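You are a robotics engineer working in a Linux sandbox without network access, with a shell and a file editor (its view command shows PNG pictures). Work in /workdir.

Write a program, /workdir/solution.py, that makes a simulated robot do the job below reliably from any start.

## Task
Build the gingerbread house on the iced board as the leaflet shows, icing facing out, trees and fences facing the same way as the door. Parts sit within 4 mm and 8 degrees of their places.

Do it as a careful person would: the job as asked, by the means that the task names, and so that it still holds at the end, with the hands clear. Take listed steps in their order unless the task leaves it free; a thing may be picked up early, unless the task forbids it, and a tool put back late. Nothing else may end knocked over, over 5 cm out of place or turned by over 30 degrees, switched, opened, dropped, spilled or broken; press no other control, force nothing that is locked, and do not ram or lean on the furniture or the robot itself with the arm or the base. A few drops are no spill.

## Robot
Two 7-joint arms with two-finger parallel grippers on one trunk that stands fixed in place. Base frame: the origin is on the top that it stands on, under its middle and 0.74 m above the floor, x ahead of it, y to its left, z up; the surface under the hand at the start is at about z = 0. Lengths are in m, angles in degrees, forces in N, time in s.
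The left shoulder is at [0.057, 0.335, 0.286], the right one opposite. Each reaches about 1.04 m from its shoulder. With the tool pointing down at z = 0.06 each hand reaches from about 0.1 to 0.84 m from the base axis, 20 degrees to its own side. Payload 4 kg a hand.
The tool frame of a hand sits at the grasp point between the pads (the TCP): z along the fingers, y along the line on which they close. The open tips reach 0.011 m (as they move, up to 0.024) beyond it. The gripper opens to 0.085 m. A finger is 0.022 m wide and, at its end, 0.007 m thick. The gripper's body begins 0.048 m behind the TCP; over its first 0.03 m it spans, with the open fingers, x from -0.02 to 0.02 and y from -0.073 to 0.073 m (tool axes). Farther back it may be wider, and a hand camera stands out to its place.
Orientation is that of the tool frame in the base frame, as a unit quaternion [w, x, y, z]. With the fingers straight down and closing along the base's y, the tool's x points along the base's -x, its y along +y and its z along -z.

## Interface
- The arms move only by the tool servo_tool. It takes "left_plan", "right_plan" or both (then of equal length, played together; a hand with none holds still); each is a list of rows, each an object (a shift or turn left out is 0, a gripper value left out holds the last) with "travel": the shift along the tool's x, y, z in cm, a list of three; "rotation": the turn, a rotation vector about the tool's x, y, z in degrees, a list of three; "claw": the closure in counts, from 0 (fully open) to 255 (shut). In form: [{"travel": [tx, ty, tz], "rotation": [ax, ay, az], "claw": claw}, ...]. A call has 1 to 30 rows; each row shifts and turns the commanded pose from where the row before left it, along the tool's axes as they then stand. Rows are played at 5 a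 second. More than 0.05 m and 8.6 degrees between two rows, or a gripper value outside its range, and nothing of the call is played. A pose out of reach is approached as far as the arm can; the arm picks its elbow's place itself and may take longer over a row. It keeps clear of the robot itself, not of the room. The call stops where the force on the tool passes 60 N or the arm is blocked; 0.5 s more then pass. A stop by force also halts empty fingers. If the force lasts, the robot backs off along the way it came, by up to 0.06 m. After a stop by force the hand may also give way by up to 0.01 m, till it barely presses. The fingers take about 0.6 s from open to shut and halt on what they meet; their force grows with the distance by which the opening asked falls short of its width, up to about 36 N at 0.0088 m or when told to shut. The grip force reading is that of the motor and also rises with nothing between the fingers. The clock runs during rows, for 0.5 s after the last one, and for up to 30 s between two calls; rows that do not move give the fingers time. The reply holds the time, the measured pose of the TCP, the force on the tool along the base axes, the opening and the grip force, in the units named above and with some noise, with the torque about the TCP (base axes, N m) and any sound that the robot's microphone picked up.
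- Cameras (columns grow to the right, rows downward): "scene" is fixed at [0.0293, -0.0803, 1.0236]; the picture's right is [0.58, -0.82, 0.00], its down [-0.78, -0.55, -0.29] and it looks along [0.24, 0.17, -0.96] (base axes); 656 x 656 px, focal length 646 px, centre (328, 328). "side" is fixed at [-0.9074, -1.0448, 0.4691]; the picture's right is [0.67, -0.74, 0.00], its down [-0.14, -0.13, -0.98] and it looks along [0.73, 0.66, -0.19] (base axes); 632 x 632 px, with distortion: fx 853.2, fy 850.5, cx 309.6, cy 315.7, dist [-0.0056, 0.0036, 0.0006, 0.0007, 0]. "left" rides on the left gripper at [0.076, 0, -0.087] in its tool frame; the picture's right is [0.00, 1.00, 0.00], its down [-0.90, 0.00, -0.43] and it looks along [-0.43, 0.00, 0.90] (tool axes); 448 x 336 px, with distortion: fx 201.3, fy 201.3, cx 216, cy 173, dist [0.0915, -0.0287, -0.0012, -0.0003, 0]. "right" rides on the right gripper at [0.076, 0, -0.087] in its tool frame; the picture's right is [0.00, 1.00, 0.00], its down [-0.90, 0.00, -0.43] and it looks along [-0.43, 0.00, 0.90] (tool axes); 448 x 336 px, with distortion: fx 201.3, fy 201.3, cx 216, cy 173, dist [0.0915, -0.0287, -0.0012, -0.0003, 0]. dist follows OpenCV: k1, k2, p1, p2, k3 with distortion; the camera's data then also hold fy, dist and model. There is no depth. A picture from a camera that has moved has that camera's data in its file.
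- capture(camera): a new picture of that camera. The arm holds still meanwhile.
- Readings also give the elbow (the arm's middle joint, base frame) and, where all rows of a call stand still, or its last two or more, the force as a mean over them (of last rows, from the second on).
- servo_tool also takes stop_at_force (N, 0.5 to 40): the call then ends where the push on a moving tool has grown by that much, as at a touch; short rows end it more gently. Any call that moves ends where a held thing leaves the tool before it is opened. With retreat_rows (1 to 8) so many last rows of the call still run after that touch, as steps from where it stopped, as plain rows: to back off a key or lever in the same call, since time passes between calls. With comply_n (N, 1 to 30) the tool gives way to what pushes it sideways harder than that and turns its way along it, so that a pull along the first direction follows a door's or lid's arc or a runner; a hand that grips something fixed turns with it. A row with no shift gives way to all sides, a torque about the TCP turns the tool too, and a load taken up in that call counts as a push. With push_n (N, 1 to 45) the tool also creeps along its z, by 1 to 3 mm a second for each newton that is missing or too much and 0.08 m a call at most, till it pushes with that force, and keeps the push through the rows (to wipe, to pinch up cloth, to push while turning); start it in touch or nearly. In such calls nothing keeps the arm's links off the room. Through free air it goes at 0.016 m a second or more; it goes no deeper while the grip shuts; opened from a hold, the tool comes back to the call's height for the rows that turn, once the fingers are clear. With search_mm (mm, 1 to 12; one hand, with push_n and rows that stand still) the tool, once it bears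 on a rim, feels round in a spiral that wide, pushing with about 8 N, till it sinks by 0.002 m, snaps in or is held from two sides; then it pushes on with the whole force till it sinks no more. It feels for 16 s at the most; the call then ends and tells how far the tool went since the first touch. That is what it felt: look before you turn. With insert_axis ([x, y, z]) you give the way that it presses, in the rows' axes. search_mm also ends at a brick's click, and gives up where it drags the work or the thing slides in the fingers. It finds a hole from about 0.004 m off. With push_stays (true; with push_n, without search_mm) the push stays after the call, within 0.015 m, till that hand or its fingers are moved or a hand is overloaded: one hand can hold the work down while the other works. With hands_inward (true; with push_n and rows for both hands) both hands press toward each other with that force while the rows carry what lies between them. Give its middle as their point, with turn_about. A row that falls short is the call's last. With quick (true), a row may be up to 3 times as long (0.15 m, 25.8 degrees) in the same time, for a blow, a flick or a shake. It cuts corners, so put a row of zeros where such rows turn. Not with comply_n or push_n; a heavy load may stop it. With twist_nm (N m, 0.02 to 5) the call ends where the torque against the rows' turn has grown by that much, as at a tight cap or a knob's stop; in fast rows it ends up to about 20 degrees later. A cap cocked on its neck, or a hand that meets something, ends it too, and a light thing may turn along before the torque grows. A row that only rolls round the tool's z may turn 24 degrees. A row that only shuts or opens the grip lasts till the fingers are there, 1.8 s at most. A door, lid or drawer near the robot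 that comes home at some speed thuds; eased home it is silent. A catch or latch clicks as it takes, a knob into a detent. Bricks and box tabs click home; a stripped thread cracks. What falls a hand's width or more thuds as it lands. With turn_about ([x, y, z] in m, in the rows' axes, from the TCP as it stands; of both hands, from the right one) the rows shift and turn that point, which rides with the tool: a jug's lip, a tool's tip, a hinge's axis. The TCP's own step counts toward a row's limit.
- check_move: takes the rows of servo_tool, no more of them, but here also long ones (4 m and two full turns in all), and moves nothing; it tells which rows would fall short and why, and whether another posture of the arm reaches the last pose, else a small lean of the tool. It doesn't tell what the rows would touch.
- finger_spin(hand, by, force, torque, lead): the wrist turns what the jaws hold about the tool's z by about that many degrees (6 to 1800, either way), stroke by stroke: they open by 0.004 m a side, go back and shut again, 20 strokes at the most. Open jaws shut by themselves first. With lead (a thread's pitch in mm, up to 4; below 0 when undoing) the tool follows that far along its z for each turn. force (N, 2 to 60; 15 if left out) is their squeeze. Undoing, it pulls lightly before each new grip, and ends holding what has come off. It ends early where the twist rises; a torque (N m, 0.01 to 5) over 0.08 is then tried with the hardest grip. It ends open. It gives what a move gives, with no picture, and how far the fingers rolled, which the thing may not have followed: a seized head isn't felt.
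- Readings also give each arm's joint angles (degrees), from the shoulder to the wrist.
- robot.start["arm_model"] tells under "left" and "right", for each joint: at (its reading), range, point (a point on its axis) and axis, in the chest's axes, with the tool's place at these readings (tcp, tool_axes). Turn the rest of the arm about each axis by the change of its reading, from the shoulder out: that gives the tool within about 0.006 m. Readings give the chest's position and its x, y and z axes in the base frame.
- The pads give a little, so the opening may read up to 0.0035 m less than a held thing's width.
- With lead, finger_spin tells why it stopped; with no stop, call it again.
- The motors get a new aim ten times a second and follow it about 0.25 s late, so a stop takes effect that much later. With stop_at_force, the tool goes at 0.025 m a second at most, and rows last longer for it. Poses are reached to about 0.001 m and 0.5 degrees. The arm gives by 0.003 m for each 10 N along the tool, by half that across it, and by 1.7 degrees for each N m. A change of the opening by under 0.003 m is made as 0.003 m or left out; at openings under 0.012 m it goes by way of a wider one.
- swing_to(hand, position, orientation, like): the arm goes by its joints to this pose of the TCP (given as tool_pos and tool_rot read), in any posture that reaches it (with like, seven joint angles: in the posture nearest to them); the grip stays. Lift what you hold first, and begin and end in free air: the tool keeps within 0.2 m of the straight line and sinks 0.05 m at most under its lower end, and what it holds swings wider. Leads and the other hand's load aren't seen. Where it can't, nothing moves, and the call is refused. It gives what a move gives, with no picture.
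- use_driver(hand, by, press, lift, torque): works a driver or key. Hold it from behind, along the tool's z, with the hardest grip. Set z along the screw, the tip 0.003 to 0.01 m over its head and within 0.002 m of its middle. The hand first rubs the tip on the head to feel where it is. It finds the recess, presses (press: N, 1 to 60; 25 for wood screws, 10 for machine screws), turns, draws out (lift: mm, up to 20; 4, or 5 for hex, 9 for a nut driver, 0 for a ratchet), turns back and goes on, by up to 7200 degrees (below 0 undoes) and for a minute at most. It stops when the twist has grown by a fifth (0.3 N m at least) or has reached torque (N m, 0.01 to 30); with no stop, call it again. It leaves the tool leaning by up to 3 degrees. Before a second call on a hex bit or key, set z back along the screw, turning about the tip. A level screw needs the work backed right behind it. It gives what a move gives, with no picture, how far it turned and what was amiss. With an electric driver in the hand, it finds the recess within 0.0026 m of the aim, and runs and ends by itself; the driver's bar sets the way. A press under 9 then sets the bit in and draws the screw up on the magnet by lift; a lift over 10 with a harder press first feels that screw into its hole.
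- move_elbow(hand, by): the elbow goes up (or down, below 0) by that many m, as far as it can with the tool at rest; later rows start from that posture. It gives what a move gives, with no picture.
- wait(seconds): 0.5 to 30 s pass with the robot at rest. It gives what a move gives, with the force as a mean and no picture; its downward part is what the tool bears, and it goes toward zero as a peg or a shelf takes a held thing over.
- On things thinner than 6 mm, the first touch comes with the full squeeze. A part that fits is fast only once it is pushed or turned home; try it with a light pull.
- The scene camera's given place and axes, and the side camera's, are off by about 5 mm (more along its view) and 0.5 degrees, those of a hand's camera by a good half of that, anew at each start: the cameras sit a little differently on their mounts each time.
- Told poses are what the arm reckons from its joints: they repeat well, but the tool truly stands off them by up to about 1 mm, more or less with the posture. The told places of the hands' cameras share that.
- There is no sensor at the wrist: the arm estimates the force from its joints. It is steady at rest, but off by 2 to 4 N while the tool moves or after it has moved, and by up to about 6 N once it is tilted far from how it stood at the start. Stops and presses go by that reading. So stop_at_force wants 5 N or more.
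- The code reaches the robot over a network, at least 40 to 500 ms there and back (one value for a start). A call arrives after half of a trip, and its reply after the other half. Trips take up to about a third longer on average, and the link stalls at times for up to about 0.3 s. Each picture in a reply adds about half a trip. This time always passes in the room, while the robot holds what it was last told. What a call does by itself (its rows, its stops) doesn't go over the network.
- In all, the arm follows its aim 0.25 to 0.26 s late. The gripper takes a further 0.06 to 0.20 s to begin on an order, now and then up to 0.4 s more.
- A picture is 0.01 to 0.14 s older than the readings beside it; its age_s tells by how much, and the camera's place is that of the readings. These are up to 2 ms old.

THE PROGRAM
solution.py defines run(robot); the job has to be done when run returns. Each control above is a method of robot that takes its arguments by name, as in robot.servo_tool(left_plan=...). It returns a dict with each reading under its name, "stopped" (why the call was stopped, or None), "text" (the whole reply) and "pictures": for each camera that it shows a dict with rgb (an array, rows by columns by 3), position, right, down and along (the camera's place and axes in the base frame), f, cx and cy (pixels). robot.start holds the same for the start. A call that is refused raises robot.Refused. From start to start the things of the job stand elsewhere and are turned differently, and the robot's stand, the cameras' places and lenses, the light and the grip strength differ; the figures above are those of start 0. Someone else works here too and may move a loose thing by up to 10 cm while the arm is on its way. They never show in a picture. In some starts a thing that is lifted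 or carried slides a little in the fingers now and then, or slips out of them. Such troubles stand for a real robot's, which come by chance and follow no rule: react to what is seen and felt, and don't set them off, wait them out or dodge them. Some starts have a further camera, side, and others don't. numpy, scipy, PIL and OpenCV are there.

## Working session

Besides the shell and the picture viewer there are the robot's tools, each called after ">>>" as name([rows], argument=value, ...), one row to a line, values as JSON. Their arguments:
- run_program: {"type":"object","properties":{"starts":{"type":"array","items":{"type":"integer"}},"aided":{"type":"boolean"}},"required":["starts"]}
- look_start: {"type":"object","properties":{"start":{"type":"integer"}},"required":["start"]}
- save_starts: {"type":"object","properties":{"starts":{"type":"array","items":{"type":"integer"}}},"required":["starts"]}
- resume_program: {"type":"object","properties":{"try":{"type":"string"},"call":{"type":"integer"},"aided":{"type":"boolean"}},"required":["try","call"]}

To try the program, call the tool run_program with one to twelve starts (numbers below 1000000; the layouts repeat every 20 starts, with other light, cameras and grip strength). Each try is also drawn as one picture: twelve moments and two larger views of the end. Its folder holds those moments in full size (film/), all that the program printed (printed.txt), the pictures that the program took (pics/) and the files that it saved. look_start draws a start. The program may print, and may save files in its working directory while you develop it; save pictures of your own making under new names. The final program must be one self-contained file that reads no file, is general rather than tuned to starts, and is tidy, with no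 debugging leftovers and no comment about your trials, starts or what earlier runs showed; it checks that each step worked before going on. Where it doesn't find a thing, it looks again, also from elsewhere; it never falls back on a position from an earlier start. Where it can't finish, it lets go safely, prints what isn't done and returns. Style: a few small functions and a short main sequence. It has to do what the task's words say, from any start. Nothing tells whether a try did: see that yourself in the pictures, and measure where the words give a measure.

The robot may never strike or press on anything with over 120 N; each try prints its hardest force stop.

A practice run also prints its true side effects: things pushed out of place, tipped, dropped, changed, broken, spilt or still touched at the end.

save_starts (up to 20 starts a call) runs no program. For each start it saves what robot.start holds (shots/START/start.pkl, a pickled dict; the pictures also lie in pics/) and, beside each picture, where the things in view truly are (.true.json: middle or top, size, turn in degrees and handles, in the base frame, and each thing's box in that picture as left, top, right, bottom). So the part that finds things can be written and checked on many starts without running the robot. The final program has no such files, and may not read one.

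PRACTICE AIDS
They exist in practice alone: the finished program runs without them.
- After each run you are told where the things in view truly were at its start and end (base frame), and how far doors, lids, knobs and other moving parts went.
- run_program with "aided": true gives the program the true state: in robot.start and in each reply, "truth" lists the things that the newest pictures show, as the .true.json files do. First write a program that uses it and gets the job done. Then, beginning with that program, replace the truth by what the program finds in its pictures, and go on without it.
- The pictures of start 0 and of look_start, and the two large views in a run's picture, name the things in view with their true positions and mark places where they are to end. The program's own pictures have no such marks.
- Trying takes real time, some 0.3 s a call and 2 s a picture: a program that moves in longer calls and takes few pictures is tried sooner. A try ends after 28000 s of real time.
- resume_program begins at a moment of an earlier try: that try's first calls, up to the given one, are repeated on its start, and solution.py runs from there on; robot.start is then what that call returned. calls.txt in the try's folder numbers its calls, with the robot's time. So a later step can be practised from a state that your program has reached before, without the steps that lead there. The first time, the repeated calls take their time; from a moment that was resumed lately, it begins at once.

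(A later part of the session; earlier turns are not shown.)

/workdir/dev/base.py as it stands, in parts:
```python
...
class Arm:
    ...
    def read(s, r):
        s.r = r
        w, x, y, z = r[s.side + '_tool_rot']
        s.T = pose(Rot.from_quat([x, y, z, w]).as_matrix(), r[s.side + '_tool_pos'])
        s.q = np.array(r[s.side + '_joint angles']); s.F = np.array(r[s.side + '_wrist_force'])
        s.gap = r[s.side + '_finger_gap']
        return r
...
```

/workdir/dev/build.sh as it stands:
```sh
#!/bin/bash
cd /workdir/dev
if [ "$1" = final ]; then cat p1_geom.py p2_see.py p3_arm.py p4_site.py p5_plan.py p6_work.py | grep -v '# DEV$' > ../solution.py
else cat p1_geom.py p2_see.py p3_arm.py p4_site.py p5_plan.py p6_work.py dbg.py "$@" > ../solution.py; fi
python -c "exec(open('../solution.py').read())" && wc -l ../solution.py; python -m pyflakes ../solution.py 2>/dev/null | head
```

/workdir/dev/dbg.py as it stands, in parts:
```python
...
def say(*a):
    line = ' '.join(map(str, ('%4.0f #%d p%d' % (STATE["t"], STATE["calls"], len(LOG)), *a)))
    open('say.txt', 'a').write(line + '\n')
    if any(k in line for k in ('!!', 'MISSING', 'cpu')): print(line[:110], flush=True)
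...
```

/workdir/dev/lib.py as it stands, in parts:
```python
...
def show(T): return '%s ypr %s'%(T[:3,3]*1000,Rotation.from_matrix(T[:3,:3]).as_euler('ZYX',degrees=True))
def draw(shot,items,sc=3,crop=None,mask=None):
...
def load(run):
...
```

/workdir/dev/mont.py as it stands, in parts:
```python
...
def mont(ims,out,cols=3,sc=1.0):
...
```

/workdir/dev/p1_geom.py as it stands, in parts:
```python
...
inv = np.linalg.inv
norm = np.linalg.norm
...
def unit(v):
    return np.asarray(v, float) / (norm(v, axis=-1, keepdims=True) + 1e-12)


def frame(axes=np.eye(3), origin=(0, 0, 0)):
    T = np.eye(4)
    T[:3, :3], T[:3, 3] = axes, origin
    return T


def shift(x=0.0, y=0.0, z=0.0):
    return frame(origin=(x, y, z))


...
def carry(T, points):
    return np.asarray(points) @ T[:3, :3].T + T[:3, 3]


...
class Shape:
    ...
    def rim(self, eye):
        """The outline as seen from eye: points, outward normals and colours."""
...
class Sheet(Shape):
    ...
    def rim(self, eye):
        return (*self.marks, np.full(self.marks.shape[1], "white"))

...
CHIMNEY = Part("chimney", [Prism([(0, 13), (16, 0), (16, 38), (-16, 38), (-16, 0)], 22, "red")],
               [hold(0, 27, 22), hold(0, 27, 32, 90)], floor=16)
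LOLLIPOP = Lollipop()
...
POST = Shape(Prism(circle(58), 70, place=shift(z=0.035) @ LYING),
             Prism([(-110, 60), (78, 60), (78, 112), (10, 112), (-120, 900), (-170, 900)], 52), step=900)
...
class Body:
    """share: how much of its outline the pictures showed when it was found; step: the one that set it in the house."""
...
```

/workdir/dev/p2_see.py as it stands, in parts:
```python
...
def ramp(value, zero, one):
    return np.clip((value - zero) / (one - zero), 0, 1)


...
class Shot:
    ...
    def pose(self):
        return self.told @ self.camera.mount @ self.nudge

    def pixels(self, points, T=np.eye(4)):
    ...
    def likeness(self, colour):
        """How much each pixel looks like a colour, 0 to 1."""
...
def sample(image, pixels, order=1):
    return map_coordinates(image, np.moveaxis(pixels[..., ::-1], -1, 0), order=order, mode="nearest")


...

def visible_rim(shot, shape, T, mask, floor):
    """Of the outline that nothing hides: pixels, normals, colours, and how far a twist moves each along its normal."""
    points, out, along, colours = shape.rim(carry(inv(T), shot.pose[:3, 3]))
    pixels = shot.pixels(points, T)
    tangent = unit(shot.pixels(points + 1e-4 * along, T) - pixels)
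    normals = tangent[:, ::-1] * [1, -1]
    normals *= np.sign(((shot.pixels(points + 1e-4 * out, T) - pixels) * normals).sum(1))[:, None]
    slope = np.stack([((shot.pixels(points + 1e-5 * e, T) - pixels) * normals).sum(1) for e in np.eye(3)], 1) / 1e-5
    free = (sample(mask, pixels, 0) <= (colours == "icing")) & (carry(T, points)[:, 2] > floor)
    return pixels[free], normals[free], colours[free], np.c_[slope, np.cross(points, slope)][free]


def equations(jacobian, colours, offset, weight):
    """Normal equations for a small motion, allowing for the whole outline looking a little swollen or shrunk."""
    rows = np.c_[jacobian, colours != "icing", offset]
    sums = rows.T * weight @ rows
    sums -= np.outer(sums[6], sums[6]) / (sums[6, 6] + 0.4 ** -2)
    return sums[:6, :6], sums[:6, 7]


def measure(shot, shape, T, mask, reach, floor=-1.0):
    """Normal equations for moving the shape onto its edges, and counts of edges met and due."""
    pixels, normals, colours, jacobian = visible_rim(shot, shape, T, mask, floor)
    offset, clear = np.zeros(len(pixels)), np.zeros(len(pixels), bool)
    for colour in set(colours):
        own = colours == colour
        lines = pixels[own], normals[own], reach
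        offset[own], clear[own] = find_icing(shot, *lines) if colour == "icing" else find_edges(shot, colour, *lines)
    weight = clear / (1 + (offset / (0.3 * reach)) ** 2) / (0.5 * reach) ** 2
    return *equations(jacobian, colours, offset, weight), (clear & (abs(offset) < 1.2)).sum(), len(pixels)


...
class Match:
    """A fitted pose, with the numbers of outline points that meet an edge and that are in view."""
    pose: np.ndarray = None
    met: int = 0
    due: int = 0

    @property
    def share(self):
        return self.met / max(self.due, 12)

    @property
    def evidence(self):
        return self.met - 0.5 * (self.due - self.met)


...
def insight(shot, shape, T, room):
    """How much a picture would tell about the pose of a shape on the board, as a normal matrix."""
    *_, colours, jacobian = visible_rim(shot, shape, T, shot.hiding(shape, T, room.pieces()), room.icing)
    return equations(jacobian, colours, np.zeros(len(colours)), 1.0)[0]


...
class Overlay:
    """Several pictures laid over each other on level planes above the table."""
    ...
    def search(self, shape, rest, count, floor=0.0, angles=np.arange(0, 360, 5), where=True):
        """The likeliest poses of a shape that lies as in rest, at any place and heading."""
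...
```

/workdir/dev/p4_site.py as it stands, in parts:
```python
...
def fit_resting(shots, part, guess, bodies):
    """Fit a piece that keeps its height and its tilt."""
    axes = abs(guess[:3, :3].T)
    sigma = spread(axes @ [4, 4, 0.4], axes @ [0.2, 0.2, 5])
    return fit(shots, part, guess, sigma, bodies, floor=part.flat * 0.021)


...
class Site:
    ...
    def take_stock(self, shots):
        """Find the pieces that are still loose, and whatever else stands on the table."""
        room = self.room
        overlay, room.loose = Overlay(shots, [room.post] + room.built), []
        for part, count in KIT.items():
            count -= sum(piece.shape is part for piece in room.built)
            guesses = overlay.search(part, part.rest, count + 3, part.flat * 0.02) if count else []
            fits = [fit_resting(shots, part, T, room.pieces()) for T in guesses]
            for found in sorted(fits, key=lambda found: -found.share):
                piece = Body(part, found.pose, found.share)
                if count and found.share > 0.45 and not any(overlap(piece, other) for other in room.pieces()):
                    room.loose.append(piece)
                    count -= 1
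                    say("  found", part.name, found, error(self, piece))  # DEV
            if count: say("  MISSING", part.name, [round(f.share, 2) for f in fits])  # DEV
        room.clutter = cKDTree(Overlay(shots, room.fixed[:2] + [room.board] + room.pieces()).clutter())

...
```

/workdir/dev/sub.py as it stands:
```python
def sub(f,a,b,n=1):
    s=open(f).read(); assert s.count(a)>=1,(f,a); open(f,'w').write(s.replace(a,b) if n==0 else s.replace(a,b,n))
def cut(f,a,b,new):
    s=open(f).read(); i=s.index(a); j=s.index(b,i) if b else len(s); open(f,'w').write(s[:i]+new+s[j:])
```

```bash
cd /workdir/runs; grep -v ' board ' 021_start6/say.txt | cut -c1-170; tail -2 ../dev/o3.txt
```

```text
 482 #228 p0 STEP left roof slab
 522 #243 p3   over gable [-0.1 -0.3  1. ] ypr [-0.4  0.4 -0.4] 164/178 err [0.3 0.2 0.1] tilt 0
 522 #243 p3   over gable [0.3 1.  0.8] ypr [-0.  -0.3  3.9] 243/268 err [-0.2  0.3  0.6] tilt 4
 522 #243 p3   over wall [ 0.  -0.1  0.4] ypr [-0.  -0.  -0.2] 69/69 err [-0.6 -0.5  1. ] tilt 0
 522 #243 p3   over wall [ 0.6 -0.4 -0.6] ypr [-0.1 -1.1 -1.1] 71/71 err [-0.6  0.4  1.3] tilt 0
 522 #243 p3   plan right cost 0.0 tilt 0 [ 0.  -0.  94.9] ypr [-180.    0. -180.] [  37.   37.    0.   83.   -0.   60. -124.] [  40.   39.    2.   81.    2.   62. -127.]
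 549 #251 p4     [straighten] [0.3 0.3 0.1] ypr [-0.  -0.1 -0.2] F=[-1.1, -1.2, 0.8] gap=20.3 grip=0.1
 550 #252 p4     [straighten] [0.3 0.3 0.2] ypr [-0.  -0.1 -0.2] F=[-1.1, -0.9, 0.7] gap=13.5 grip=0.1
 552 #253 p4     [straighten] [0.3 0.3 0.1] ypr [-0.  -0.1 -0.2] F=[-1.1, -1.0, 0.8] gap=8.8 grip=0.2
 553 #254 p4     [straighten] [0.3 0.3 0.1] ypr [-0.  -0.1 -0.2] F=[-1.1, -1.1, 0.8] gap=29.9 grip=0.0
 600 #270 p7   over gable [0.1 0.  0.3] ypr [0.1 0.1 0.1] 172/181 err [0.4 0.1 0.4] tilt 0
 600 #270 p7   over gable [-0.3  0.7 -0.8] ypr [-0.1 -0.1  0.5] 236/248 err [0.2 0.2 0. ] tilt 0
 600 #270 p7   over wall [-0.1 -0.1  0.2] ypr [-0.1  0.1 -0.1] 67/67 err [-0.6 -0.4  1.1] tilt 0
 600 #270 p7   over wall [-0.2 -0.  -0.4] ypr [ 0.6  0.4 -0.3] 66/69 err [-0.6  0.7  0.9] tilt 0
 617 #277 p8   refit roof slab [-0.  -0.3  0.1] ypr [ 0.2 -0.   0. ] 187/198 err [-0.   0.   0.5] tilt 0
 617 #277 p8   plan right cost 2.4 tilt 15 [-3.9  0.  20. ] ypr [  0. -15. 180.] [ 80.  44.   9.  94.  13.  40. -87.] [ 69.  58.  13.  62.  23.  87. -58.]
 642 #286 p9   refit roof slab [-0.9 -0.3  0.2] ypr [0.1 0.1 0. ] 184/200 err [-0.9 -0.1  0.7] tilt 0
 646 #287 p9     [around] [-0.4  0.2 -0.5] ypr [-0.1 -0.1  0. ] F=[-0.1, -0.3, 0.4] gap=80.1 grip=0.0
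 650 #290 p9     pinch 0.00067 0.066 2.4
 650 #290 p9     [shut] [-0.3  0.1 -0.5] ypr [-0.1 -0.1  0. ] F=[-0.3, -0.9, 0.3] gap=66.0 grip=2.4
 652 #291 p9     [lifted] [-0.3  0.2 -0.2] ypr [-0.1 -0.1  0.1] F=[-0.5, 0.2, -1.6] gap=66.0 grip=2.6
 659 #294 p9     [entry] [-0.6 -0.   0.5] ypr [-0.1  0.2 -0.1] F=[-1.1, -1.3, -2.2] gap=66.0 grip=2.5
 676 #299 p9   watch doubt 0.56 [ 0.1  -0.11  0.19] [ 43.  38.   7.  65. -10.  83.  -1.]
 676 #301 p11   regard roof slab [ 0.3 -0.6  0.8] ypr [ 0.1 -0.3  0.1] 166/212 err [-1.5  0.5  1.1] tilt 40
 676 #301 p11     at [ 0.9 -1.1 29.8] ypr [ 0.1 -0.4 -0. ] F [-1.1, -1.3, -2.2] grip 2.5
 680 #304 p13   regard roof slab [ 0.1 -0.  -0.3] ypr [-0.   0.2 -0.1] 148/177 err [-0.9  0.4  1.5] tilt 40
 680 #304 p13     at [-0.  -0.1 11.5] ypr [-0.2  0.   0.1] F [-2.2, 0.3, -2.2] grip 2.7
 684 #307 p13     [poised] [ 0.1  0.4 -0.2] ypr [ 0.2 -0.   0. ] F=[-1.6, 1.3, -1.1] gap=66.0 grip=2.2
 686 #308 p13     [in] [-0.6  0.1 -0.1] ypr [ 0.2 -0.   0. ] F=[-1.2, 1.1, -0.4] gap=66.0 grip=2.1
 687 #309 p13     [seated] [-0.1  0.4  0. ] ypr [ 0.2 -0.2 -0.1] F=[-0.8, 2.0, -0.9] gap=66.0 grip=2.9
 690 #313 p15   regard roof slab [-0.5  0.9 -0.4] ypr [-0.2 -0.2 -0.5] 130/172 err [-1.3  0.8  0.7] tilt 40
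 690 #313 p15   PLACED left roof slab 1.2 mm 0.6 deg [-0.6  0.9 -0.2] ypr [-0.3 -0.1 -0.5]
 690 #313 p15   TRUE ga[ 0 -1  1]/0 ga[ 0 -1  1]/0 wa[0 0 0]/0 wa[ 1 -1  0]/0 ro[0 0 0]/40
 757 #335 p18   over gable [ 0.8 -0.6  0.1] ypr [-0.1 -0.3 -0.2] 80/86 err [0.2 1.1 0.4] tilt 0
 757 #335 p18   over gable [-0.1  0.1 -0.1] ypr [-0.1  0.1  0.2] 110/116 err [ 0.5  0.7 -0.2] tilt 0
 757 #335 p18   over wall [-0.6  0.4 -0.2] ypr [-0.1  0.  -0.4] 49/80 err [ 0.1 -0.6  0.9] tilt 0
 757 #335 p18   over wall [ 0.2 -0.3  0.3] ypr [-0.1 -0.3 -0.2] 42/42 err [-0.3  1.   1.1] tilt 0
 757 #335 p18   over roof slab [0.1 0.1 0.4] ypr [-0.   0.2  1.8] 169/232 err [-0.   0.8  1.2] tilt 40
 757 #335 p18   PLACED door gable 0.6 mm 0.4 deg [ 0.2 -0.5 -0.3] ypr [-0.3 -0.2 -0. ]
 757 #335 p18   PLACED window gable 1.1 mm 0.8 deg [-0.5  0.8 -0.9] ypr [-0.2 -0.   0.7]
 757 #335 p18   PLACED left wall 0.9 mm 0.4 deg [ 0.1  0.5 -0.5] ypr [-0.2  0.  -0.3]
 757 #335 p18   PLACED right wall 0.5 mm 0.6 deg [-0.7 -0.1 -0.3] ypr [0.2 0.5 0.1]
 757 #335 p18   PLACED left roof slab 0.9 mm 1.3 deg [-0.5  1.   0.2] ypr [-0.4  0.1  1.3]
 765 #338 p18 cpu 20
18 ga:l0.2/0.5 ga:l1.0/0.4 wa:r0.5/0.5 wa:l1.1/0.5 ro:l2.3/0.3 ro:r4.5/0.3 ch:l0.9/1.4 tr:r1.9/0.9 tr:r2.9/0.7 lo:r5.3/1.6! fe:r3.1/1.0 fe:r4.3/0.9 80s
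19 ga:l0.2/0.4 ga:l0.9/0.4 wa:r0.5/0.6 wa:l1.2/0.7 ro:r2.4/0.6 ro:r4.9/0.3 ch:l0.5/1.4 tr:r1.8/0.9 tr:r2.3/0.8 lo:r5.9/1.6! fe:l2.4/1.2 fe:l3.6/1.2 96s
```

```bash
cd /workdir/dev; grep -n 'found\|MISSING\|TROUBLE\|refit chim' ../runs/020_start3/say.txt | cut -c1-150 | head -40; cat vr.py
```

```text
5:  70 #44 p18   found gable [480.3 344.5   5.9] ypr [-94.9   0.   -0. ] 285/336 err [ 0.3  0.5 -0.7] tilt 0
6:  70 #44 p18   found gable [468.4 205.1   6.2] ypr [-94.9   0.   -0.1] 431/529 err [ 0.5  0.  -0.5] tilt 0
7:  70 #44 p18   found roof slab [239.7 294.    0.4] ypr [-23.6   0.   -0. ] 625/696 err [-0.3  1.   0.4] tilt 0
8:  70 #44 p18   found roof slab [264.3 158.5   0.5] ypr [-146.8    0.     0.1] 945/1112 err [-0.7  0.6  0.4] tilt 0
9:  70 #44 p18   found wall [408.7 210.1   6. ] ypr [-95.2  -0.    0.1] 290/305 err [-0.3  0.1  0. ] tilt 0
10:  70 #44 p18   found wall [420.2 349.9   6.1] ypr [85.5 -0.  -0. ] 130/138 err [ 0.2 -0.2  0.1] tilt 0
11:  70 #44 p18   found fence [ 355.5 -310.3    6.1] ypr [89.7 -0.   0. ] 109/130 err [ 0.5 -0.3  0.1] tilt 0
12:  70 #44 p18   found fence [ 355.3 -210.6    6.1] ypr [90.1 -0.   0. ] 316/379 err [ 0.3 -0.6  0.1] tilt 0
13:  70 #44 p18   found tree [ 415.  -181.5    5.4] ypr [-88.5   0.2   0.1] 499/601 err [ 0.   0.4 -0.8] tilt 0
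14:  70 #44 p18   found tree [ 414.8 -257.3    5.6] ypr [91.5 -0.  -0.1] 289/381 err [-0.3  0.7 -0.7] tilt 0
15:  70 #44 p18   found chimney [ 229.7 -241.7   -0.2] ypr [-150.9   -0.    -0. ] 159/188 err [-0.3  0.3  0. ] tilt 0
16:  70 #44 p18   MISSING lollipop [np.float64(0.32), np.float64(0.34), np.float64(0.31), np.float64(0.24)]
270: 545 #375 p119   refit chimney [-0.4 -0.1 -0. ] ypr [ 1.3 -0.   0. ] 29/77 err [0.  0.6 0. ] tilt 0
271: 545 #375 p119 TROUBLE the chimney is not where it was
273: 619 #416 p134   found fence [ 355.  -210.1    6.3] ypr [89.7 -0.   0. ] 244/303 err [-0.  -0.1  0.3] tilt 0
274: 619 #416 p134   found fence [ 354.7 -310.1    6.1] ypr [-89.4   0.    0. ] 115/147 err [-0.3 -0.1  0.1] tilt 0
275: 619 #416 p134   found tree [ 415.  -181.5    5.5] ypr [-88.4   0.2   0.1] 500/626 err [-0.   0.4 -0.7] tilt 0
276: 619 #416 p134   found tree [ 414.6 -257.3    5.8] ypr [-87.7   0.    0.1] 279/366 err [-0.4  0.7 -0.4] tilt 0
277: 619 #416 p134   found chimney [ 229.5 -241.3   -0.1] ypr [-149.3   -0.     0. ] 126/181 err [-0.5  0.7  0.1] tilt 0
278: 619 #416 p134   found lollipop [ 573.2 -385.7    3.8] ypr [160.   82.1  -1. ] 210/217 err [-0.5  0.2  0.5] tilt 82
279: 629 #418 p135   refit chimney [-0.5  2.  -0. ] ypr [-0.7  0.   0.1] 68/77 err [ 0.9 -0.7  0.1] tilt 0
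281: 645 #425 p136   refit chimney [0.3 0.1 0.2] ypr [ 0.4 -0.   0.1] 76/77 err [-0.1 -0.2  0.3] tilt 0
493: 937 #671 p218 TROUBLE the lollipop does not go into its place
exec(open('/workdir/dev/lib.py').read())
ims=[]
for a in sys.argv[2:]:
    run,ps=a.split(':'); D,S=load(run); part=globals()[sys.argv[1]]
    for p in ps.split(','):
        s=S[int(p)-1]; c=s.pose
        piece=min([b for b in s.room if b.shape is part],key=lambda b: norm(s.pixels(b.middle)-s.centre))
        others=[b for b in s.room if b is not piece]
        m=fit_resting([s],part,piece.pose,others); T,sup=m.pose,m.share
        print(run,p,show(inv(piece.pose)@T),sup)
        ims+=[draw(s,[(part,piece.pose)],4,260,s.hiding(part,piece.pose,others)),draw(s,[(part,T)],4,260)]
mont(ims,'/workdir/v/a.png',4 if len(ims)>4 else 2,1 if len(ims)>4 else 1.3)
```

```bash
cd /workdir/dev; cat > t28.py <<'E'
exec(open('/workdir/dev/lib.py').read())
D,S=load('020_start3'); T=shift(.5732,-.3857,.0038)@frame(Rotation.from_euler('ZYX',[160,82.1,-1],degrees=True).as_matrix())
shots=S[3:18]; ov=Overlay(shots,[Body(POST,np.eye(4))])
for G in ov.search(LOLLIPOP,LOLLIPOP.rest,4,0): m=fit_resting(shots,LOLLIPOP,G,[]); print(show(G),m.met,m.due)
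m=fit_resting(shots,LOLLIPOP,T,[]); print('true',show(m.pose),m.met,m.due)
ims=[draw(s,[(LOLLIPOP,T)],4,200) for s in shots if (abs(s.pixels(LOLLIPOP.middle,T)-s.centre)<s.centre).all()]
s=S[118]; p=[b for b in s.room if b.shape is CHIMNEY][0]; ims+=[draw(s,[(CHIMNEY,p.pose)],4,200),cv2.cvtColor(draw(type('o',(),dict(rgb=np.repeat(s.likeness('red')[...,None]*255,3,2),pixels=s.pixels,pose=s.pose)),[(CHIMNEY,p.pose)],4,200),cv2.COLOR_RGB2BGR)]
c=s.pixels(p.middle).astype(int); print(s.rgb[c[1],c[0]],s.camera.white)
mont(ims,'/workdir/v/a.png',4,1)
E
python t28.py
```

```text
[ 599.32 -625.45    3.07] ypr [-40.  82.  -0.] 20 66
[ 626.23 -656.47    3.07] ypr [125.  82.  -0.] 21 62
[ 583.29 -605.29    3.07] ypr [-45.  82.   0.] 21 68
[253.    -2.53   3.07] ypr [90. 82.  0.] 90 433
true [ 572.57 -385.85    4.45] ypr [159.94  82.32  -0.67] 246 247
[137.  61.  52.] [1.06 1.   0.99]
```

View /workdir/v/a.png

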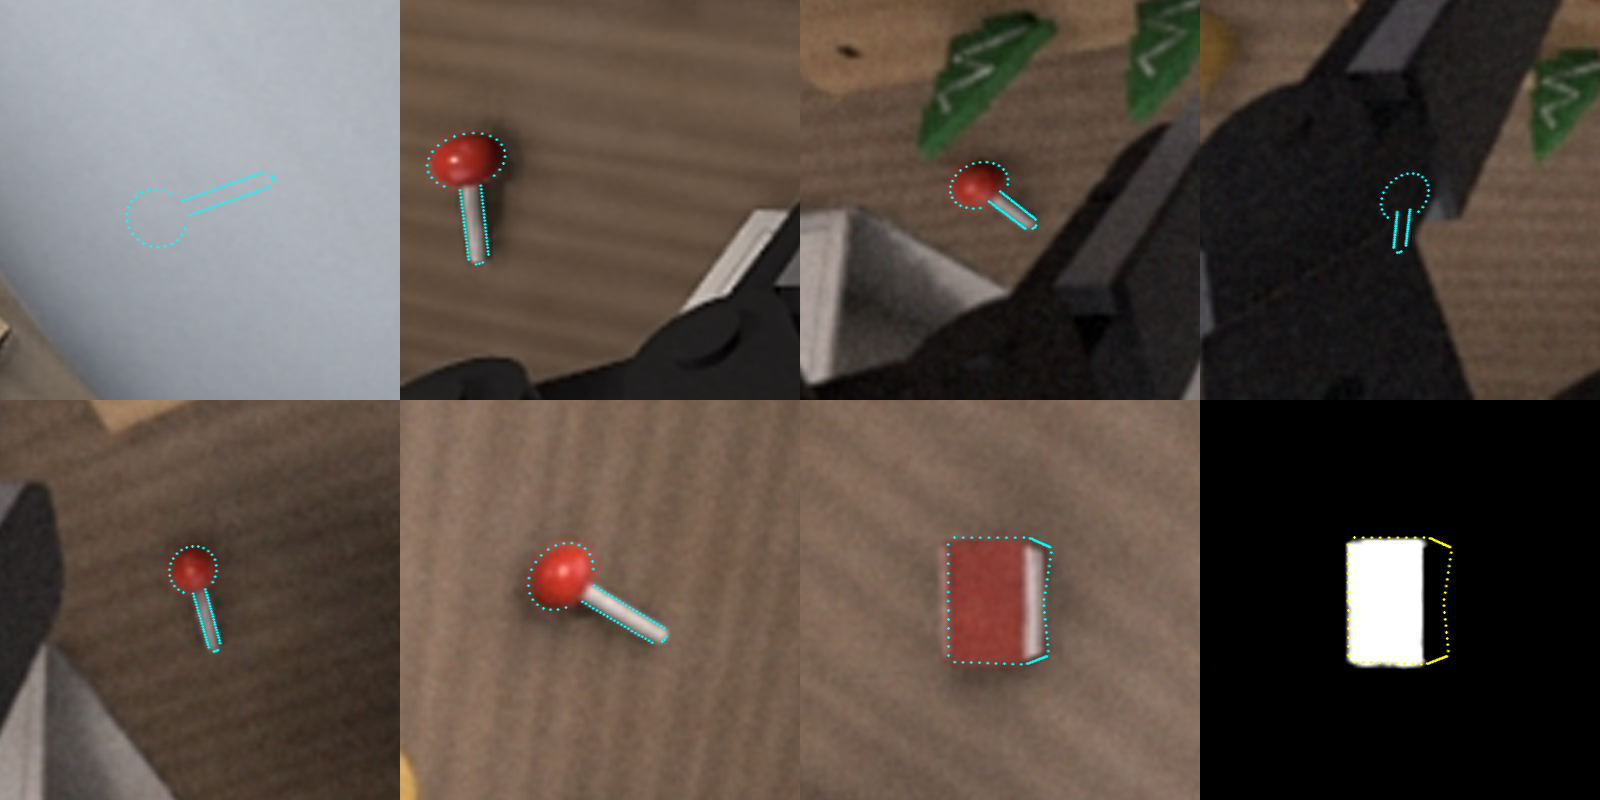

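```bash
cd /workdir/dev; cat > e7.py <<'E'
from sub import *
f='p2_see.py'
cut(f,'def visible_rim(','def equations','''def visible_rim(shot, shape, T, mask, floor):
    """Of the outline that nothing hides: pixels, normals, colours, how far a twist moves each along its normal, and
    how much each counts, which is little on an edge that is seen end on."""
    eye = carry(inv(T), shot.pose[:3, 3])
    points, out, along, colours = shape.rim(eye)
    pixels = shot.pixels(points, T)
    tangent = unit(shot.pixels(points + 1e-4 * along, T) - pixels)
    normals = tangent[:, ::-1] * [1, -1]
    normals *= np.sign(((shot.pixels(points + 1e-4 * out, T) - pixels) * normals).sum(1))[:, None]
    slope = np.stack([((shot.pixels(points + 1e-5 * e, T) - pixels) * normals).sum(1) for e in np.eye(3)], 1) / 1e-5
    worth = ramp(norm(np.cross(along, unit(points - eye)), axis=1), 0.1, 0.6)
    free = (sample(mask, pixels, 0) <= (colours == "icing")) & (carry(T, points)[:, 2] > floor)
    return pixels[free], normals[free], colours[free], np.c_[slope, np.cross(points, slope)][free], worth[free]


''')
sub(f,'pixels, normals, colours, jacobian = visible_rim','pixels, normals, colours, jacobian, worth = visible_rim')
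sub(f,'weight = clear / (1','weight = worth * clear / (1')
sub(f,'(clear & (abs(offset) < 1.2)).sum(), len(pixels)','worth[clear & (abs(offset) < 1.2)].sum(), worth.sum()')
sub(f,'*_, colours, jacobian = visible_rim','*_, colours, jacobian, worth = visible_rim')
sub(f,'np.zeros(len(colours)), 1.0)[0]','np.zeros(len(colours)), worth)[0]')
sub(f,'''    met: int = 0
    due: int = 0''','''    met: float = 0
    due: float = 0''')
f='p4_site.py'
sub(f,'Overlay(shots, [room.post] + room.built), []','Overlay(shots, room.fixed[:2] + room.built), []')
sub(f,'count + 3, part.flat','count + 5, part.flat')
E
python e7.py; sed -i 's/^Match.__repr__.*/Match.__repr__ = lambda m: "%s %d\/%d" % (m.pose is not None and show(m.pose), m.met, m.due)/' dbg.py; python vr.py CHIMNEY 020_start3:119; ./build.sh; cat > sum.sh <<'E'
#!/bin/bash
for d in /workdir/runs/$1*; do echo "== $(basename $d) missed: $(awk '/STEP/{s=$5" "$6} /MISSED/{printf "%s, ", s}' $d/say.txt)"
grep -E 'TROUBLE|MISSING|REFUSED|slid\?|straighten\].*gap=[0-9]\.|doubt [2-9]|heard' $d/say.txt | cut -c1-${W:-130} | head -${N:-12}; grep TRUE $d/say.txt | tail -1 | cut -c1-220; tail -1 $d/say.txt; done
E
chmod +x sum.sh
```

```text
020_start3 119 [-0.36 -0.11 -0.  ] ypr [ 1.32 -0.    0.  ] 0.561116185242661
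1835 ../solution.py
```

>>> run_program(starts=[1,2,3,12], aided=true)

```text
start 1: the program ran to its end; ended at 1450 s after 661 calls; force stops 0; side effects: none; picture: runs/022_start1/film.png
truly, at the start (base frame, m): iced board middle [0.239, -0.138, 0.009], turned -88.0 degrees; door gable middle [0.371, 0.052, 0.059], turned -94.0 degrees; window gable middle [0.381, 0.192, 0.059], turned -94.0 degrees; gingerbread wall middle [0.321, 0.196, 0.038], turned -94.0 degrees; biscuit tree middle [0.289, -0.318, 0.041], turned -85.0 degrees; biscuit fence middle [0.232, -0.352, 0.025], turned -85.0 degrees; gingerbread wall middle [0.311, 0.056, 0.038], turned -94.0 degrees; biscuit tree middle [0.296, -0.394, 0.041], turned -85.0 degrees; biscuit fence middle [0.241, -0.451, 0.025], turned -85.0 degrees; red lollipop middle [0.393, -0.328, 0.008], turned -68.0 degrees; roof slab middle [0.056, 0.182, 0.012], turned -15.0 degrees; roof slab middle [0.184, 0.031, 0.012], turned -77.0 degrees; biscuit chimney middle [0.404, -0.4, 0.019], turned -86.0 degrees; gingerbread leaflet middle [0.529, -0.13, 0.133], turned -90.0 degrees; chilled dough log middle [0.315, -0.55, 0.04], turned -90.0 degrees; biscuit rack middle [0.267, -0.399, 0.009], turned -85.0 degrees
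truly, at the end (base frame, m): iced board middle [0.239, -0.138, 0.009], turned -88.0 degrees; door gable middle [0.229, -0.138, 0.059], turned -88.0 degrees; window gable middle [0.319, -0.135, 0.059], turned 92.0 degrees; gingerbread wall middle [0.276, -0.178, 0.038], turned 2.0 degrees; biscuit tree middle [0.184, -0.074, 0.041], turned -88.0 degrees; biscuit fence middle [0.143, -0.088, 0.025], turned -88.0 degrees; gingerbread wall middle [0.273, -0.095, 0.038], turned -178.0 degrees; biscuit tree middle [0.189, -0.205, 0.041], turned -88.0 degrees; biscuit fence middle [0.146, -0.193, 0.025], turned -88.0 degrees; red lollipop middle [0.187, -0.165, 0.04], turned 45.0 degrees; roof slab middle [0.275, -0.171, 0.098], turned 92.0 degrees; roof slab middle [0.273, -0.102, 0.098], turned -88.0 degrees; biscuit chimney middle [0.274, -0.137, 0.128], turned -88.0 degrees; piston rod middle [0.175, -0.64, 0.05], turned -90.0 degrees; star disc middle [0.175, -0.568, 0.033], turned -90.0 degrees; clear barrel middle [0.315, -0.64, 0.05], turned -90.0 degrees
LIKE right [-33.6   1.  -29.6 103.1   0.7  76.2   0. ] [ -5.   0.   0. 104.   0.  76.   1.]
LIKE left [-26.   -1.1  36.5 105.1   0.7  76.   17.4] [-63.  -0.  -0. 104.   0.  76.  18.]
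LIKE left [-22.2   1.  -27.4 103.1   0.5  76.1  38.5] [  5.   0.   0. 104.   0.  76.  39.]
LIKE left [-47.5  -0.5  15.6 104.7  -0.2  75.8  63.3] [-63.  -0.  -0. 104.   0.  76.  63.]
1161 #508 p125   !! left stopped in row 4 (left hand): the force on the tool changed by as much as was asked; 
1170 #517 p129   !! left stopped in row 3 (left hand): the force on the tool changed by as much as was asked; 
1181 #527 p133   !! left stopped in row 4 (left hand): the force on the tool changed by as much as was asked; 
LIKE left [-15.2   0.9 -25.8 103.2   0.5  76.2  35.5] [ 10.   0.   0. 104.   0.  76.  36.]
LIKE right [-40.2   0.8 -22.  103.2   0.2  76.2 -92.5] [-18.   0.   0. 104.   0.  76. -92.]
LIKE left [-15.6   0.8 -26.  103.3   0.4  75.9  36.9] [ 10.   0.   0. 104.   0.  76.  37.]
Amiss: []
1450 #661 p170 cpu 289
The house is built.

start 2: the program ran to its end; ended at 1572 s after 657 calls; force stops 0; side effects: none; picture: runs/022_start2/film.png
truly, at the start (base frame, m): iced board middle [0.228, -0.131, 0.009], turned -97.0 degrees; door gable middle [0.353, 0.076, 0.059], turned -96.0 degrees; window gable middle [0.367, 0.216, 0.059], turned -96.0 degrees; gingerbread wall middle [0.307, 0.222, 0.038], turned -96.0 degrees; biscuit tree middle [0.297, -0.314, 0.041], turned -102.0 degrees; biscuit fence middle [0.233, -0.33, 0.025], turned -102.0 degrees; gingerbread wall middle [0.293, 0.082, 0.038], turned -96.0 degrees; biscuit tree middle [0.282, -0.389, 0.041], turned -102.0 degrees; biscuit fence middle [0.213, -0.428, 0.025], turned -102.0 degrees; red lollipop middle [0.429, -0.382, 0.008], turned 82.0 degrees; roof slab middle [0.157, 0.186, 0.012], turned -88.0 degrees; roof slab middle [0.169, 0.042, 0.012], turned -83.0 degrees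; biscuit chimney middle [0.056, -0.204, 0.019], turned 21.0 degrees; gingerbread leaflet middle [0.519, -0.117, 0.133], turned -92.0 degrees; biscuit rack middle [0.33, 0.149, 0.009], turned -96.0 degrees; chilled dough log middle [0.315, -0.55, 0.04], turned -90.0 degrees
truly, at the end (base frame, m): iced board middle [0.228, -0.131, 0.009], turned -97.0 degrees; door gable middle [0.218, -0.129, 0.059], turned -98.0 degrees; window gable middle [0.308, -0.142, 0.059], turned 82.0 degrees; gingerbread wall middle [0.258, -0.177, 0.038], turned -7.0 degrees; biscuit tree middle [0.185, -0.06, 0.041], turned -97.0 degrees; biscuit fence middle [0.142, -0.067, 0.025], turned -97.0 degrees; gingerbread wall middle [0.268, -0.094, 0.038], turned 173.0 degrees; biscuit tree middle [0.168, -0.19, 0.041], turned -97.0 degrees; biscuit fence middle [0.129, -0.17, 0.025], turned -97.0 degrees; red lollipop middle [0.173, -0.15, 0.04], turned 52.0 degrees; roof slab middle [0.258, -0.169, 0.098], turned -98.0 degrees; roof slab middle [0.268, -0.101, 0.098], turned -98.0 degrees; biscuit chimney middle [0.263, -0.135, 0.128], turned 82.0 degrees; piston rod middle [0.175, -0.64, 0.05], turned -90.0 degrees; star disc middle [0.175, -0.568, 0.033], turned -90.0 degrees; clear barrel middle [0.315, -0.64, 0.05], turned -90.0 degrees
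LIKE left [-51.9   2.5  11.7 113.4  -0.7  64.1  63.7] [-63.   3.  -0. 113.   0.  64.  63.]
LIKE left [-50.5   2.5  13.1 113.3  -0.6  64.1  63.6] [-63.   3.  -0. 113.   0.  64.  63.]
LIKE right [-30.    0.8 -28.5 103.3   0.2  75.9  21. ] [ -2.   0.   0. 104.   0.  76.  21.]
LIKE right [ -51.8    2.5   11.8  113.3   -0.8   64.2 -116.2] [ -63.    3.   -1.  113.    0.   64. -117.]
LIKE left [ -27.2   -1.5   35.3  105.5    0.6   75.5 -117.7] [ -63.   -0.   -0.  104.   -0.   76. -117.]
LIKE left [  3.1  -0.2  13.2 104.2   0.3  76.2 -99.6] [-10.   0.   0. 104.   0.  76. -99.]
LIKE right [-17.3   0.7 -24.5 103.3   0.6  76.1 -94.5] [  7.   0.   0. 104.   0.  76. -94.]
LIKE left [-17.5   0.7 -24.3 103.3   0.5  76.1  46.1] [  6.   0.   0. 104.   0.  76.  47.]
LIKE left [-24.1   1.2 -27.8 103.    0.4  76.3  46.5] [  3.   0.   0. 104.   0.  76.  47.]
LIKE right [ 13.    0.4 -15.  103.5   0.3  76.   28. ] [ 28.   0.   0. 104.   0.  76.  28.]
LIKE left [-19.6   0.9 -27.3 103.3   0.4  76.   45.8] [  8.   0.   0. 104.   0.  76.  46.]
LIKE left [ -44.4   -0.5   18.7  104.6   -0.1   76.  -116.7] [ -63.   -0.   -0.  104.   -0.   76. -117.]
LIKE left [ -3.8   0.6 -18.1 103.4   0.   76.  -45.1] [ 14.   0.   0. 104.   0.  76. -45.]
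LIKE left [-47.8   1.8  15.8 112.   -0.7  66.1  63.6] [-63.   2.  -0. 112.   0.  66.  63.]
Amiss: []
1572 #657 p160 cpu 408
The house is built.

start 3: the program ran to its end; ended at 1128 s after 619 calls; force stops 0; side effects: none; picture: runs/022_start3/film.png
truly, at the start (base frame, m): iced board middle [0.357, -0.027, 0.009], turned -92.0 degrees; door gable middle [0.468, 0.205, 0.059], turned -95.0 degrees; window gable middle [0.48, 0.344, 0.059], turned -95.0 degrees; gingerbread wall middle [0.42, 0.35, 0.038], turned -95.0 degrees; biscuit tree middle [0.415, -0.182, 0.041], turned -90.0 degrees; biscuit fence middle [0.355, -0.21, 0.025], turned -90.0 degrees; gingerbread wall middle [0.409, 0.21, 0.038], turned -95.0 degrees; biscuit tree middle [0.415, -0.258, 0.041], turned -90.0 degrees; biscuit fence middle [0.355, -0.31, 0.025], turned -90.0 degrees; red lollipop middle [0.542, -0.375, 0.008], turned -109.0 degrees; roof slab middle [0.24, 0.293, 0.012], turned 66.0 degrees; roof slab middle [0.265, 0.158, 0.012], turned -57.0 degrees; biscuit chimney middle [0.23, -0.242, 0.019], turned -150.0 degrees; biscuit rack middle [0.385, -0.26, 0.009], turned -90.0 degrees; chilled dough log middle [0.415, -0.45, 0.04], turned -90.0 degrees; gingerbread leaflet middle [0.629, -0.03, 0.133], turned -90.0 degrees
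truly, at the end (base frame, m): iced board middle [0.357, -0.027, 0.009], turned -92.0 degrees; door gable middle [0.346, -0.027, 0.059], turned -92.0 degrees; window gable middle [0.437, -0.031, 0.059], turned 88.0 degrees; gingerbread wall middle [0.39, -0.071, 0.038], turned -2.0 degrees; biscuit tree middle [0.307, 0.04, 0.041], turned -92.0 degrees; biscuit fence middle [0.265, 0.029, 0.025], turned -92.0 degrees; gingerbread wall middle [0.394, 0.013, 0.038], turned 178.0 degrees; biscuit tree middle [0.302, -0.091, 0.041], turned -92.0 degrees; biscuit fence middle [0.26, -0.075, 0.025], turned -92.0 degrees; red lollipop middle [0.304, -0.053, 0.04], turned 56.0 degrees; roof slab middle [0.39, -0.063, 0.098], turned 88.0 degrees; roof slab middle [0.393, 0.005, 0.098], turned -92.0 degrees; biscuit chimney middle [0.392, -0.029, 0.128], turned -92.0 degrees; piston rod middle [0.275, -0.54, 0.05], turned -90.0 degrees; star disc middle [0.275, -0.468, 0.033], turned -90.0 degrees; parts holder middle [0.275, -0.5, 0.016], turned -90.0 degrees
LIKE right [ 67.7  -0.4  17.7 104.4  -0.1  76.2  -3.7] [ 50.   0.   0. 104.   0.  76.  -4.]
LIKE right [ 25.3  -0.6  22.2 104.6   0.   76.1 100.1] [  3.  -0.  -0. 104.   0.  76. 100.]
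LIKE right [-36.2  -0.9  26.5 104.9   0.3  76.   62.5] [-63.  -0.  -0. 104.   0.  76.  63.]
LIKE left [ -51.1    2.5   12.5  113.4   -0.7   64.1 -116.1] [ -63.    3.   -0.  113.    0.   64. -117.]
LIKE left [-47.5  -0.4  15.5 104.6  -0.1  75.9  63. ] [-63.  -0.  -0. 104.  -0.  76.  63.]
LIKE left [-21.2   0.8 -24.1 103.3   0.5  76.1 -44.8] [  2.   0.   0. 104.   0.  76. -44.]
Amiss: []
1128 #619 p156 cpu 135
The house is built.

start 12: the program ran to its end; ended at 1436 s after 639 calls; force stops 0; side effects: none; picture: runs/022_start12/film.png
truly, at the start (base frame, m): iced board middle [0.29, 0.116, 0.009], turned -85.0 degrees; door gable middle [0.41, 0.31, 0.059], turned -90.0 degrees; window gable middle [0.41, 0.45, 0.059], turned -90.0 degrees; gingerbread wall middle [0.35, 0.45, 0.038], turned -90.0 degrees; biscuit tree middle [0.295, -0.061, 0.041], turned -100.0 degrees; biscuit fence middle [0.231, -0.079, 0.025], turned -100.0 degrees; gingerbread wall middle [0.35, 0.31, 0.038], turned -90.0 degrees; biscuit tree middle [0.282, -0.136, 0.041], turned -100.0 degrees; biscuit fence middle [0.214, -0.177, 0.025], turned -100.0 degrees; red lollipop middle [0.091, -0.003, 0.008], turned -165.0 degrees; roof slab middle [0.083, 0.474, 0.012], turned 154.0 degrees; roof slab middle [0.251, 0.278, 0.012], turned -85.0 degrees; biscuit chimney middle [0.137, -0.137, 0.019], turned 9.0 degrees; gingerbread leaflet middle [0.553, 0.067, 0.133], turned -90.0 degrees; biscuit rack middle [0.38, 0.38, 0.009], turned -90.0 degrees; biscuit rack middle [0.252, -0.133, 0.009], turned -100.0 degrees
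truly, at the end (base frame, m): iced board middle [0.29, 0.116, 0.009], turned -85.0 degrees; door gable middle [0.28, 0.116, 0.059], turned -85.0 degrees; window gable middle [0.37, 0.123, 0.059], turned 95.0 degrees; gingerbread wall middle [0.33, 0.078, 0.038], turned 5.0 degrees; biscuit tree middle [0.232, 0.177, 0.041], turned -85.0 degrees; biscuit fence middle [0.231, -0.079, 0.025], turned -100.0 degrees; gingerbread wall middle [0.321, 0.16, 0.038], turned -175.0 degrees; biscuit tree middle [0.244, 0.046, 0.041], turned -85.0 degrees; biscuit fence middle [0.214, -0.177, 0.025], turned -100.0 degrees; red lollipop middle [0.184, -0.055, 0.008], turned -51.0 degrees; roof slab middle [0.328, 0.085, 0.098], turned -85.0 degrees; roof slab middle [0.322, 0.154, 0.098], turned -85.0 degrees; biscuit chimney middle [0.325, 0.119, 0.128], turned 95.0 degrees; white piston middle [0.225, -0.63, 0.014], turned -90.0 degrees; press foot middle [0.315, -0.52, 0.013], turned -90.0 degrees; piston rod middle [0.225, -0.39, 0.05], turned -90.0 degrees
LIKE right [-42.5  -0.6  20.3 104.8   0.1  75.8  63. ] [-63.  -0.  -0. 104.   0.  76.  63.]
LIKE right [-24.2   1.  -26.3 103.2   0.6  76.2  44. ] [  2.   0.   0. 104.   0.  76.  45.]
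LIKE right [-49.7  -0.7  13.2 104.9   0.   75.6  62.9] [-63.  -0.  -0. 104.   0.  76.  63.]
LIKE right [-33.5   0.8 -25.7 103.3   0.6  76.   49.4] [ -8.   0.   0. 104.   0.  76.  50.]
LIKE right [-34.4  -0.9  28.4 104.9   0.4  76.   62.6] [-63.  -0.  -0. 104.   0.  76.  63.]
LIKE left [-29.3   0.9 -31.2 103.2   0.6  76.    1.5] [  2.   0.   0. 104.   0.  76.   2.]
LIKE right [-31.3   0.3 -18.2 103.8   0.1  75.7  38.4] [-13.   0.   0. 104.   0.  76.  39.]
 928 #465 p119   !! right stopped in row 5 (right hand): the held thing left the tool; the commanded pose is n
lollipop: the right arm was stopped: stopped in row 5 (right hand): the held thing left the tool; the commanded pose is now the measured one
 929 #466 p119   !! left stopped in row 1 (right hand): the held thing left the tool; the commanded pose is no
1094 #521 p136   !! right stopped in row 2 (right hand): the force on the tool changed by as much as was asked
lollipop: the right arm was stopped: stopped in row 2 (right hand): the force on the tool changed by as much as was asked; the commanded pose now lies on the row's line, as far along as the tool got
1244 #572 p153   !! right stopped in row 2 (right hand): the force on the tool changed by as much as was asked
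lollipop: the right arm was stopped: stopped in row 2 (right hand): the force on the tool changed by as much as was asked; the commanded pose now lies on the row's line, as far along as the tool got
1394 #623 p170   !! right stopped in row 2 (right hand): the force on the tool changed by as much as was asked
lollipop: the right arm was stopped: stopped in row 2 (right hand): the force on the tool changed by as much as was asked; the commanded pose now lies on the row's line, as far along as the tool got
Amiss: []
1436 #639 p173 cpu 446
Not done: lollipop, left fence, right fence
```

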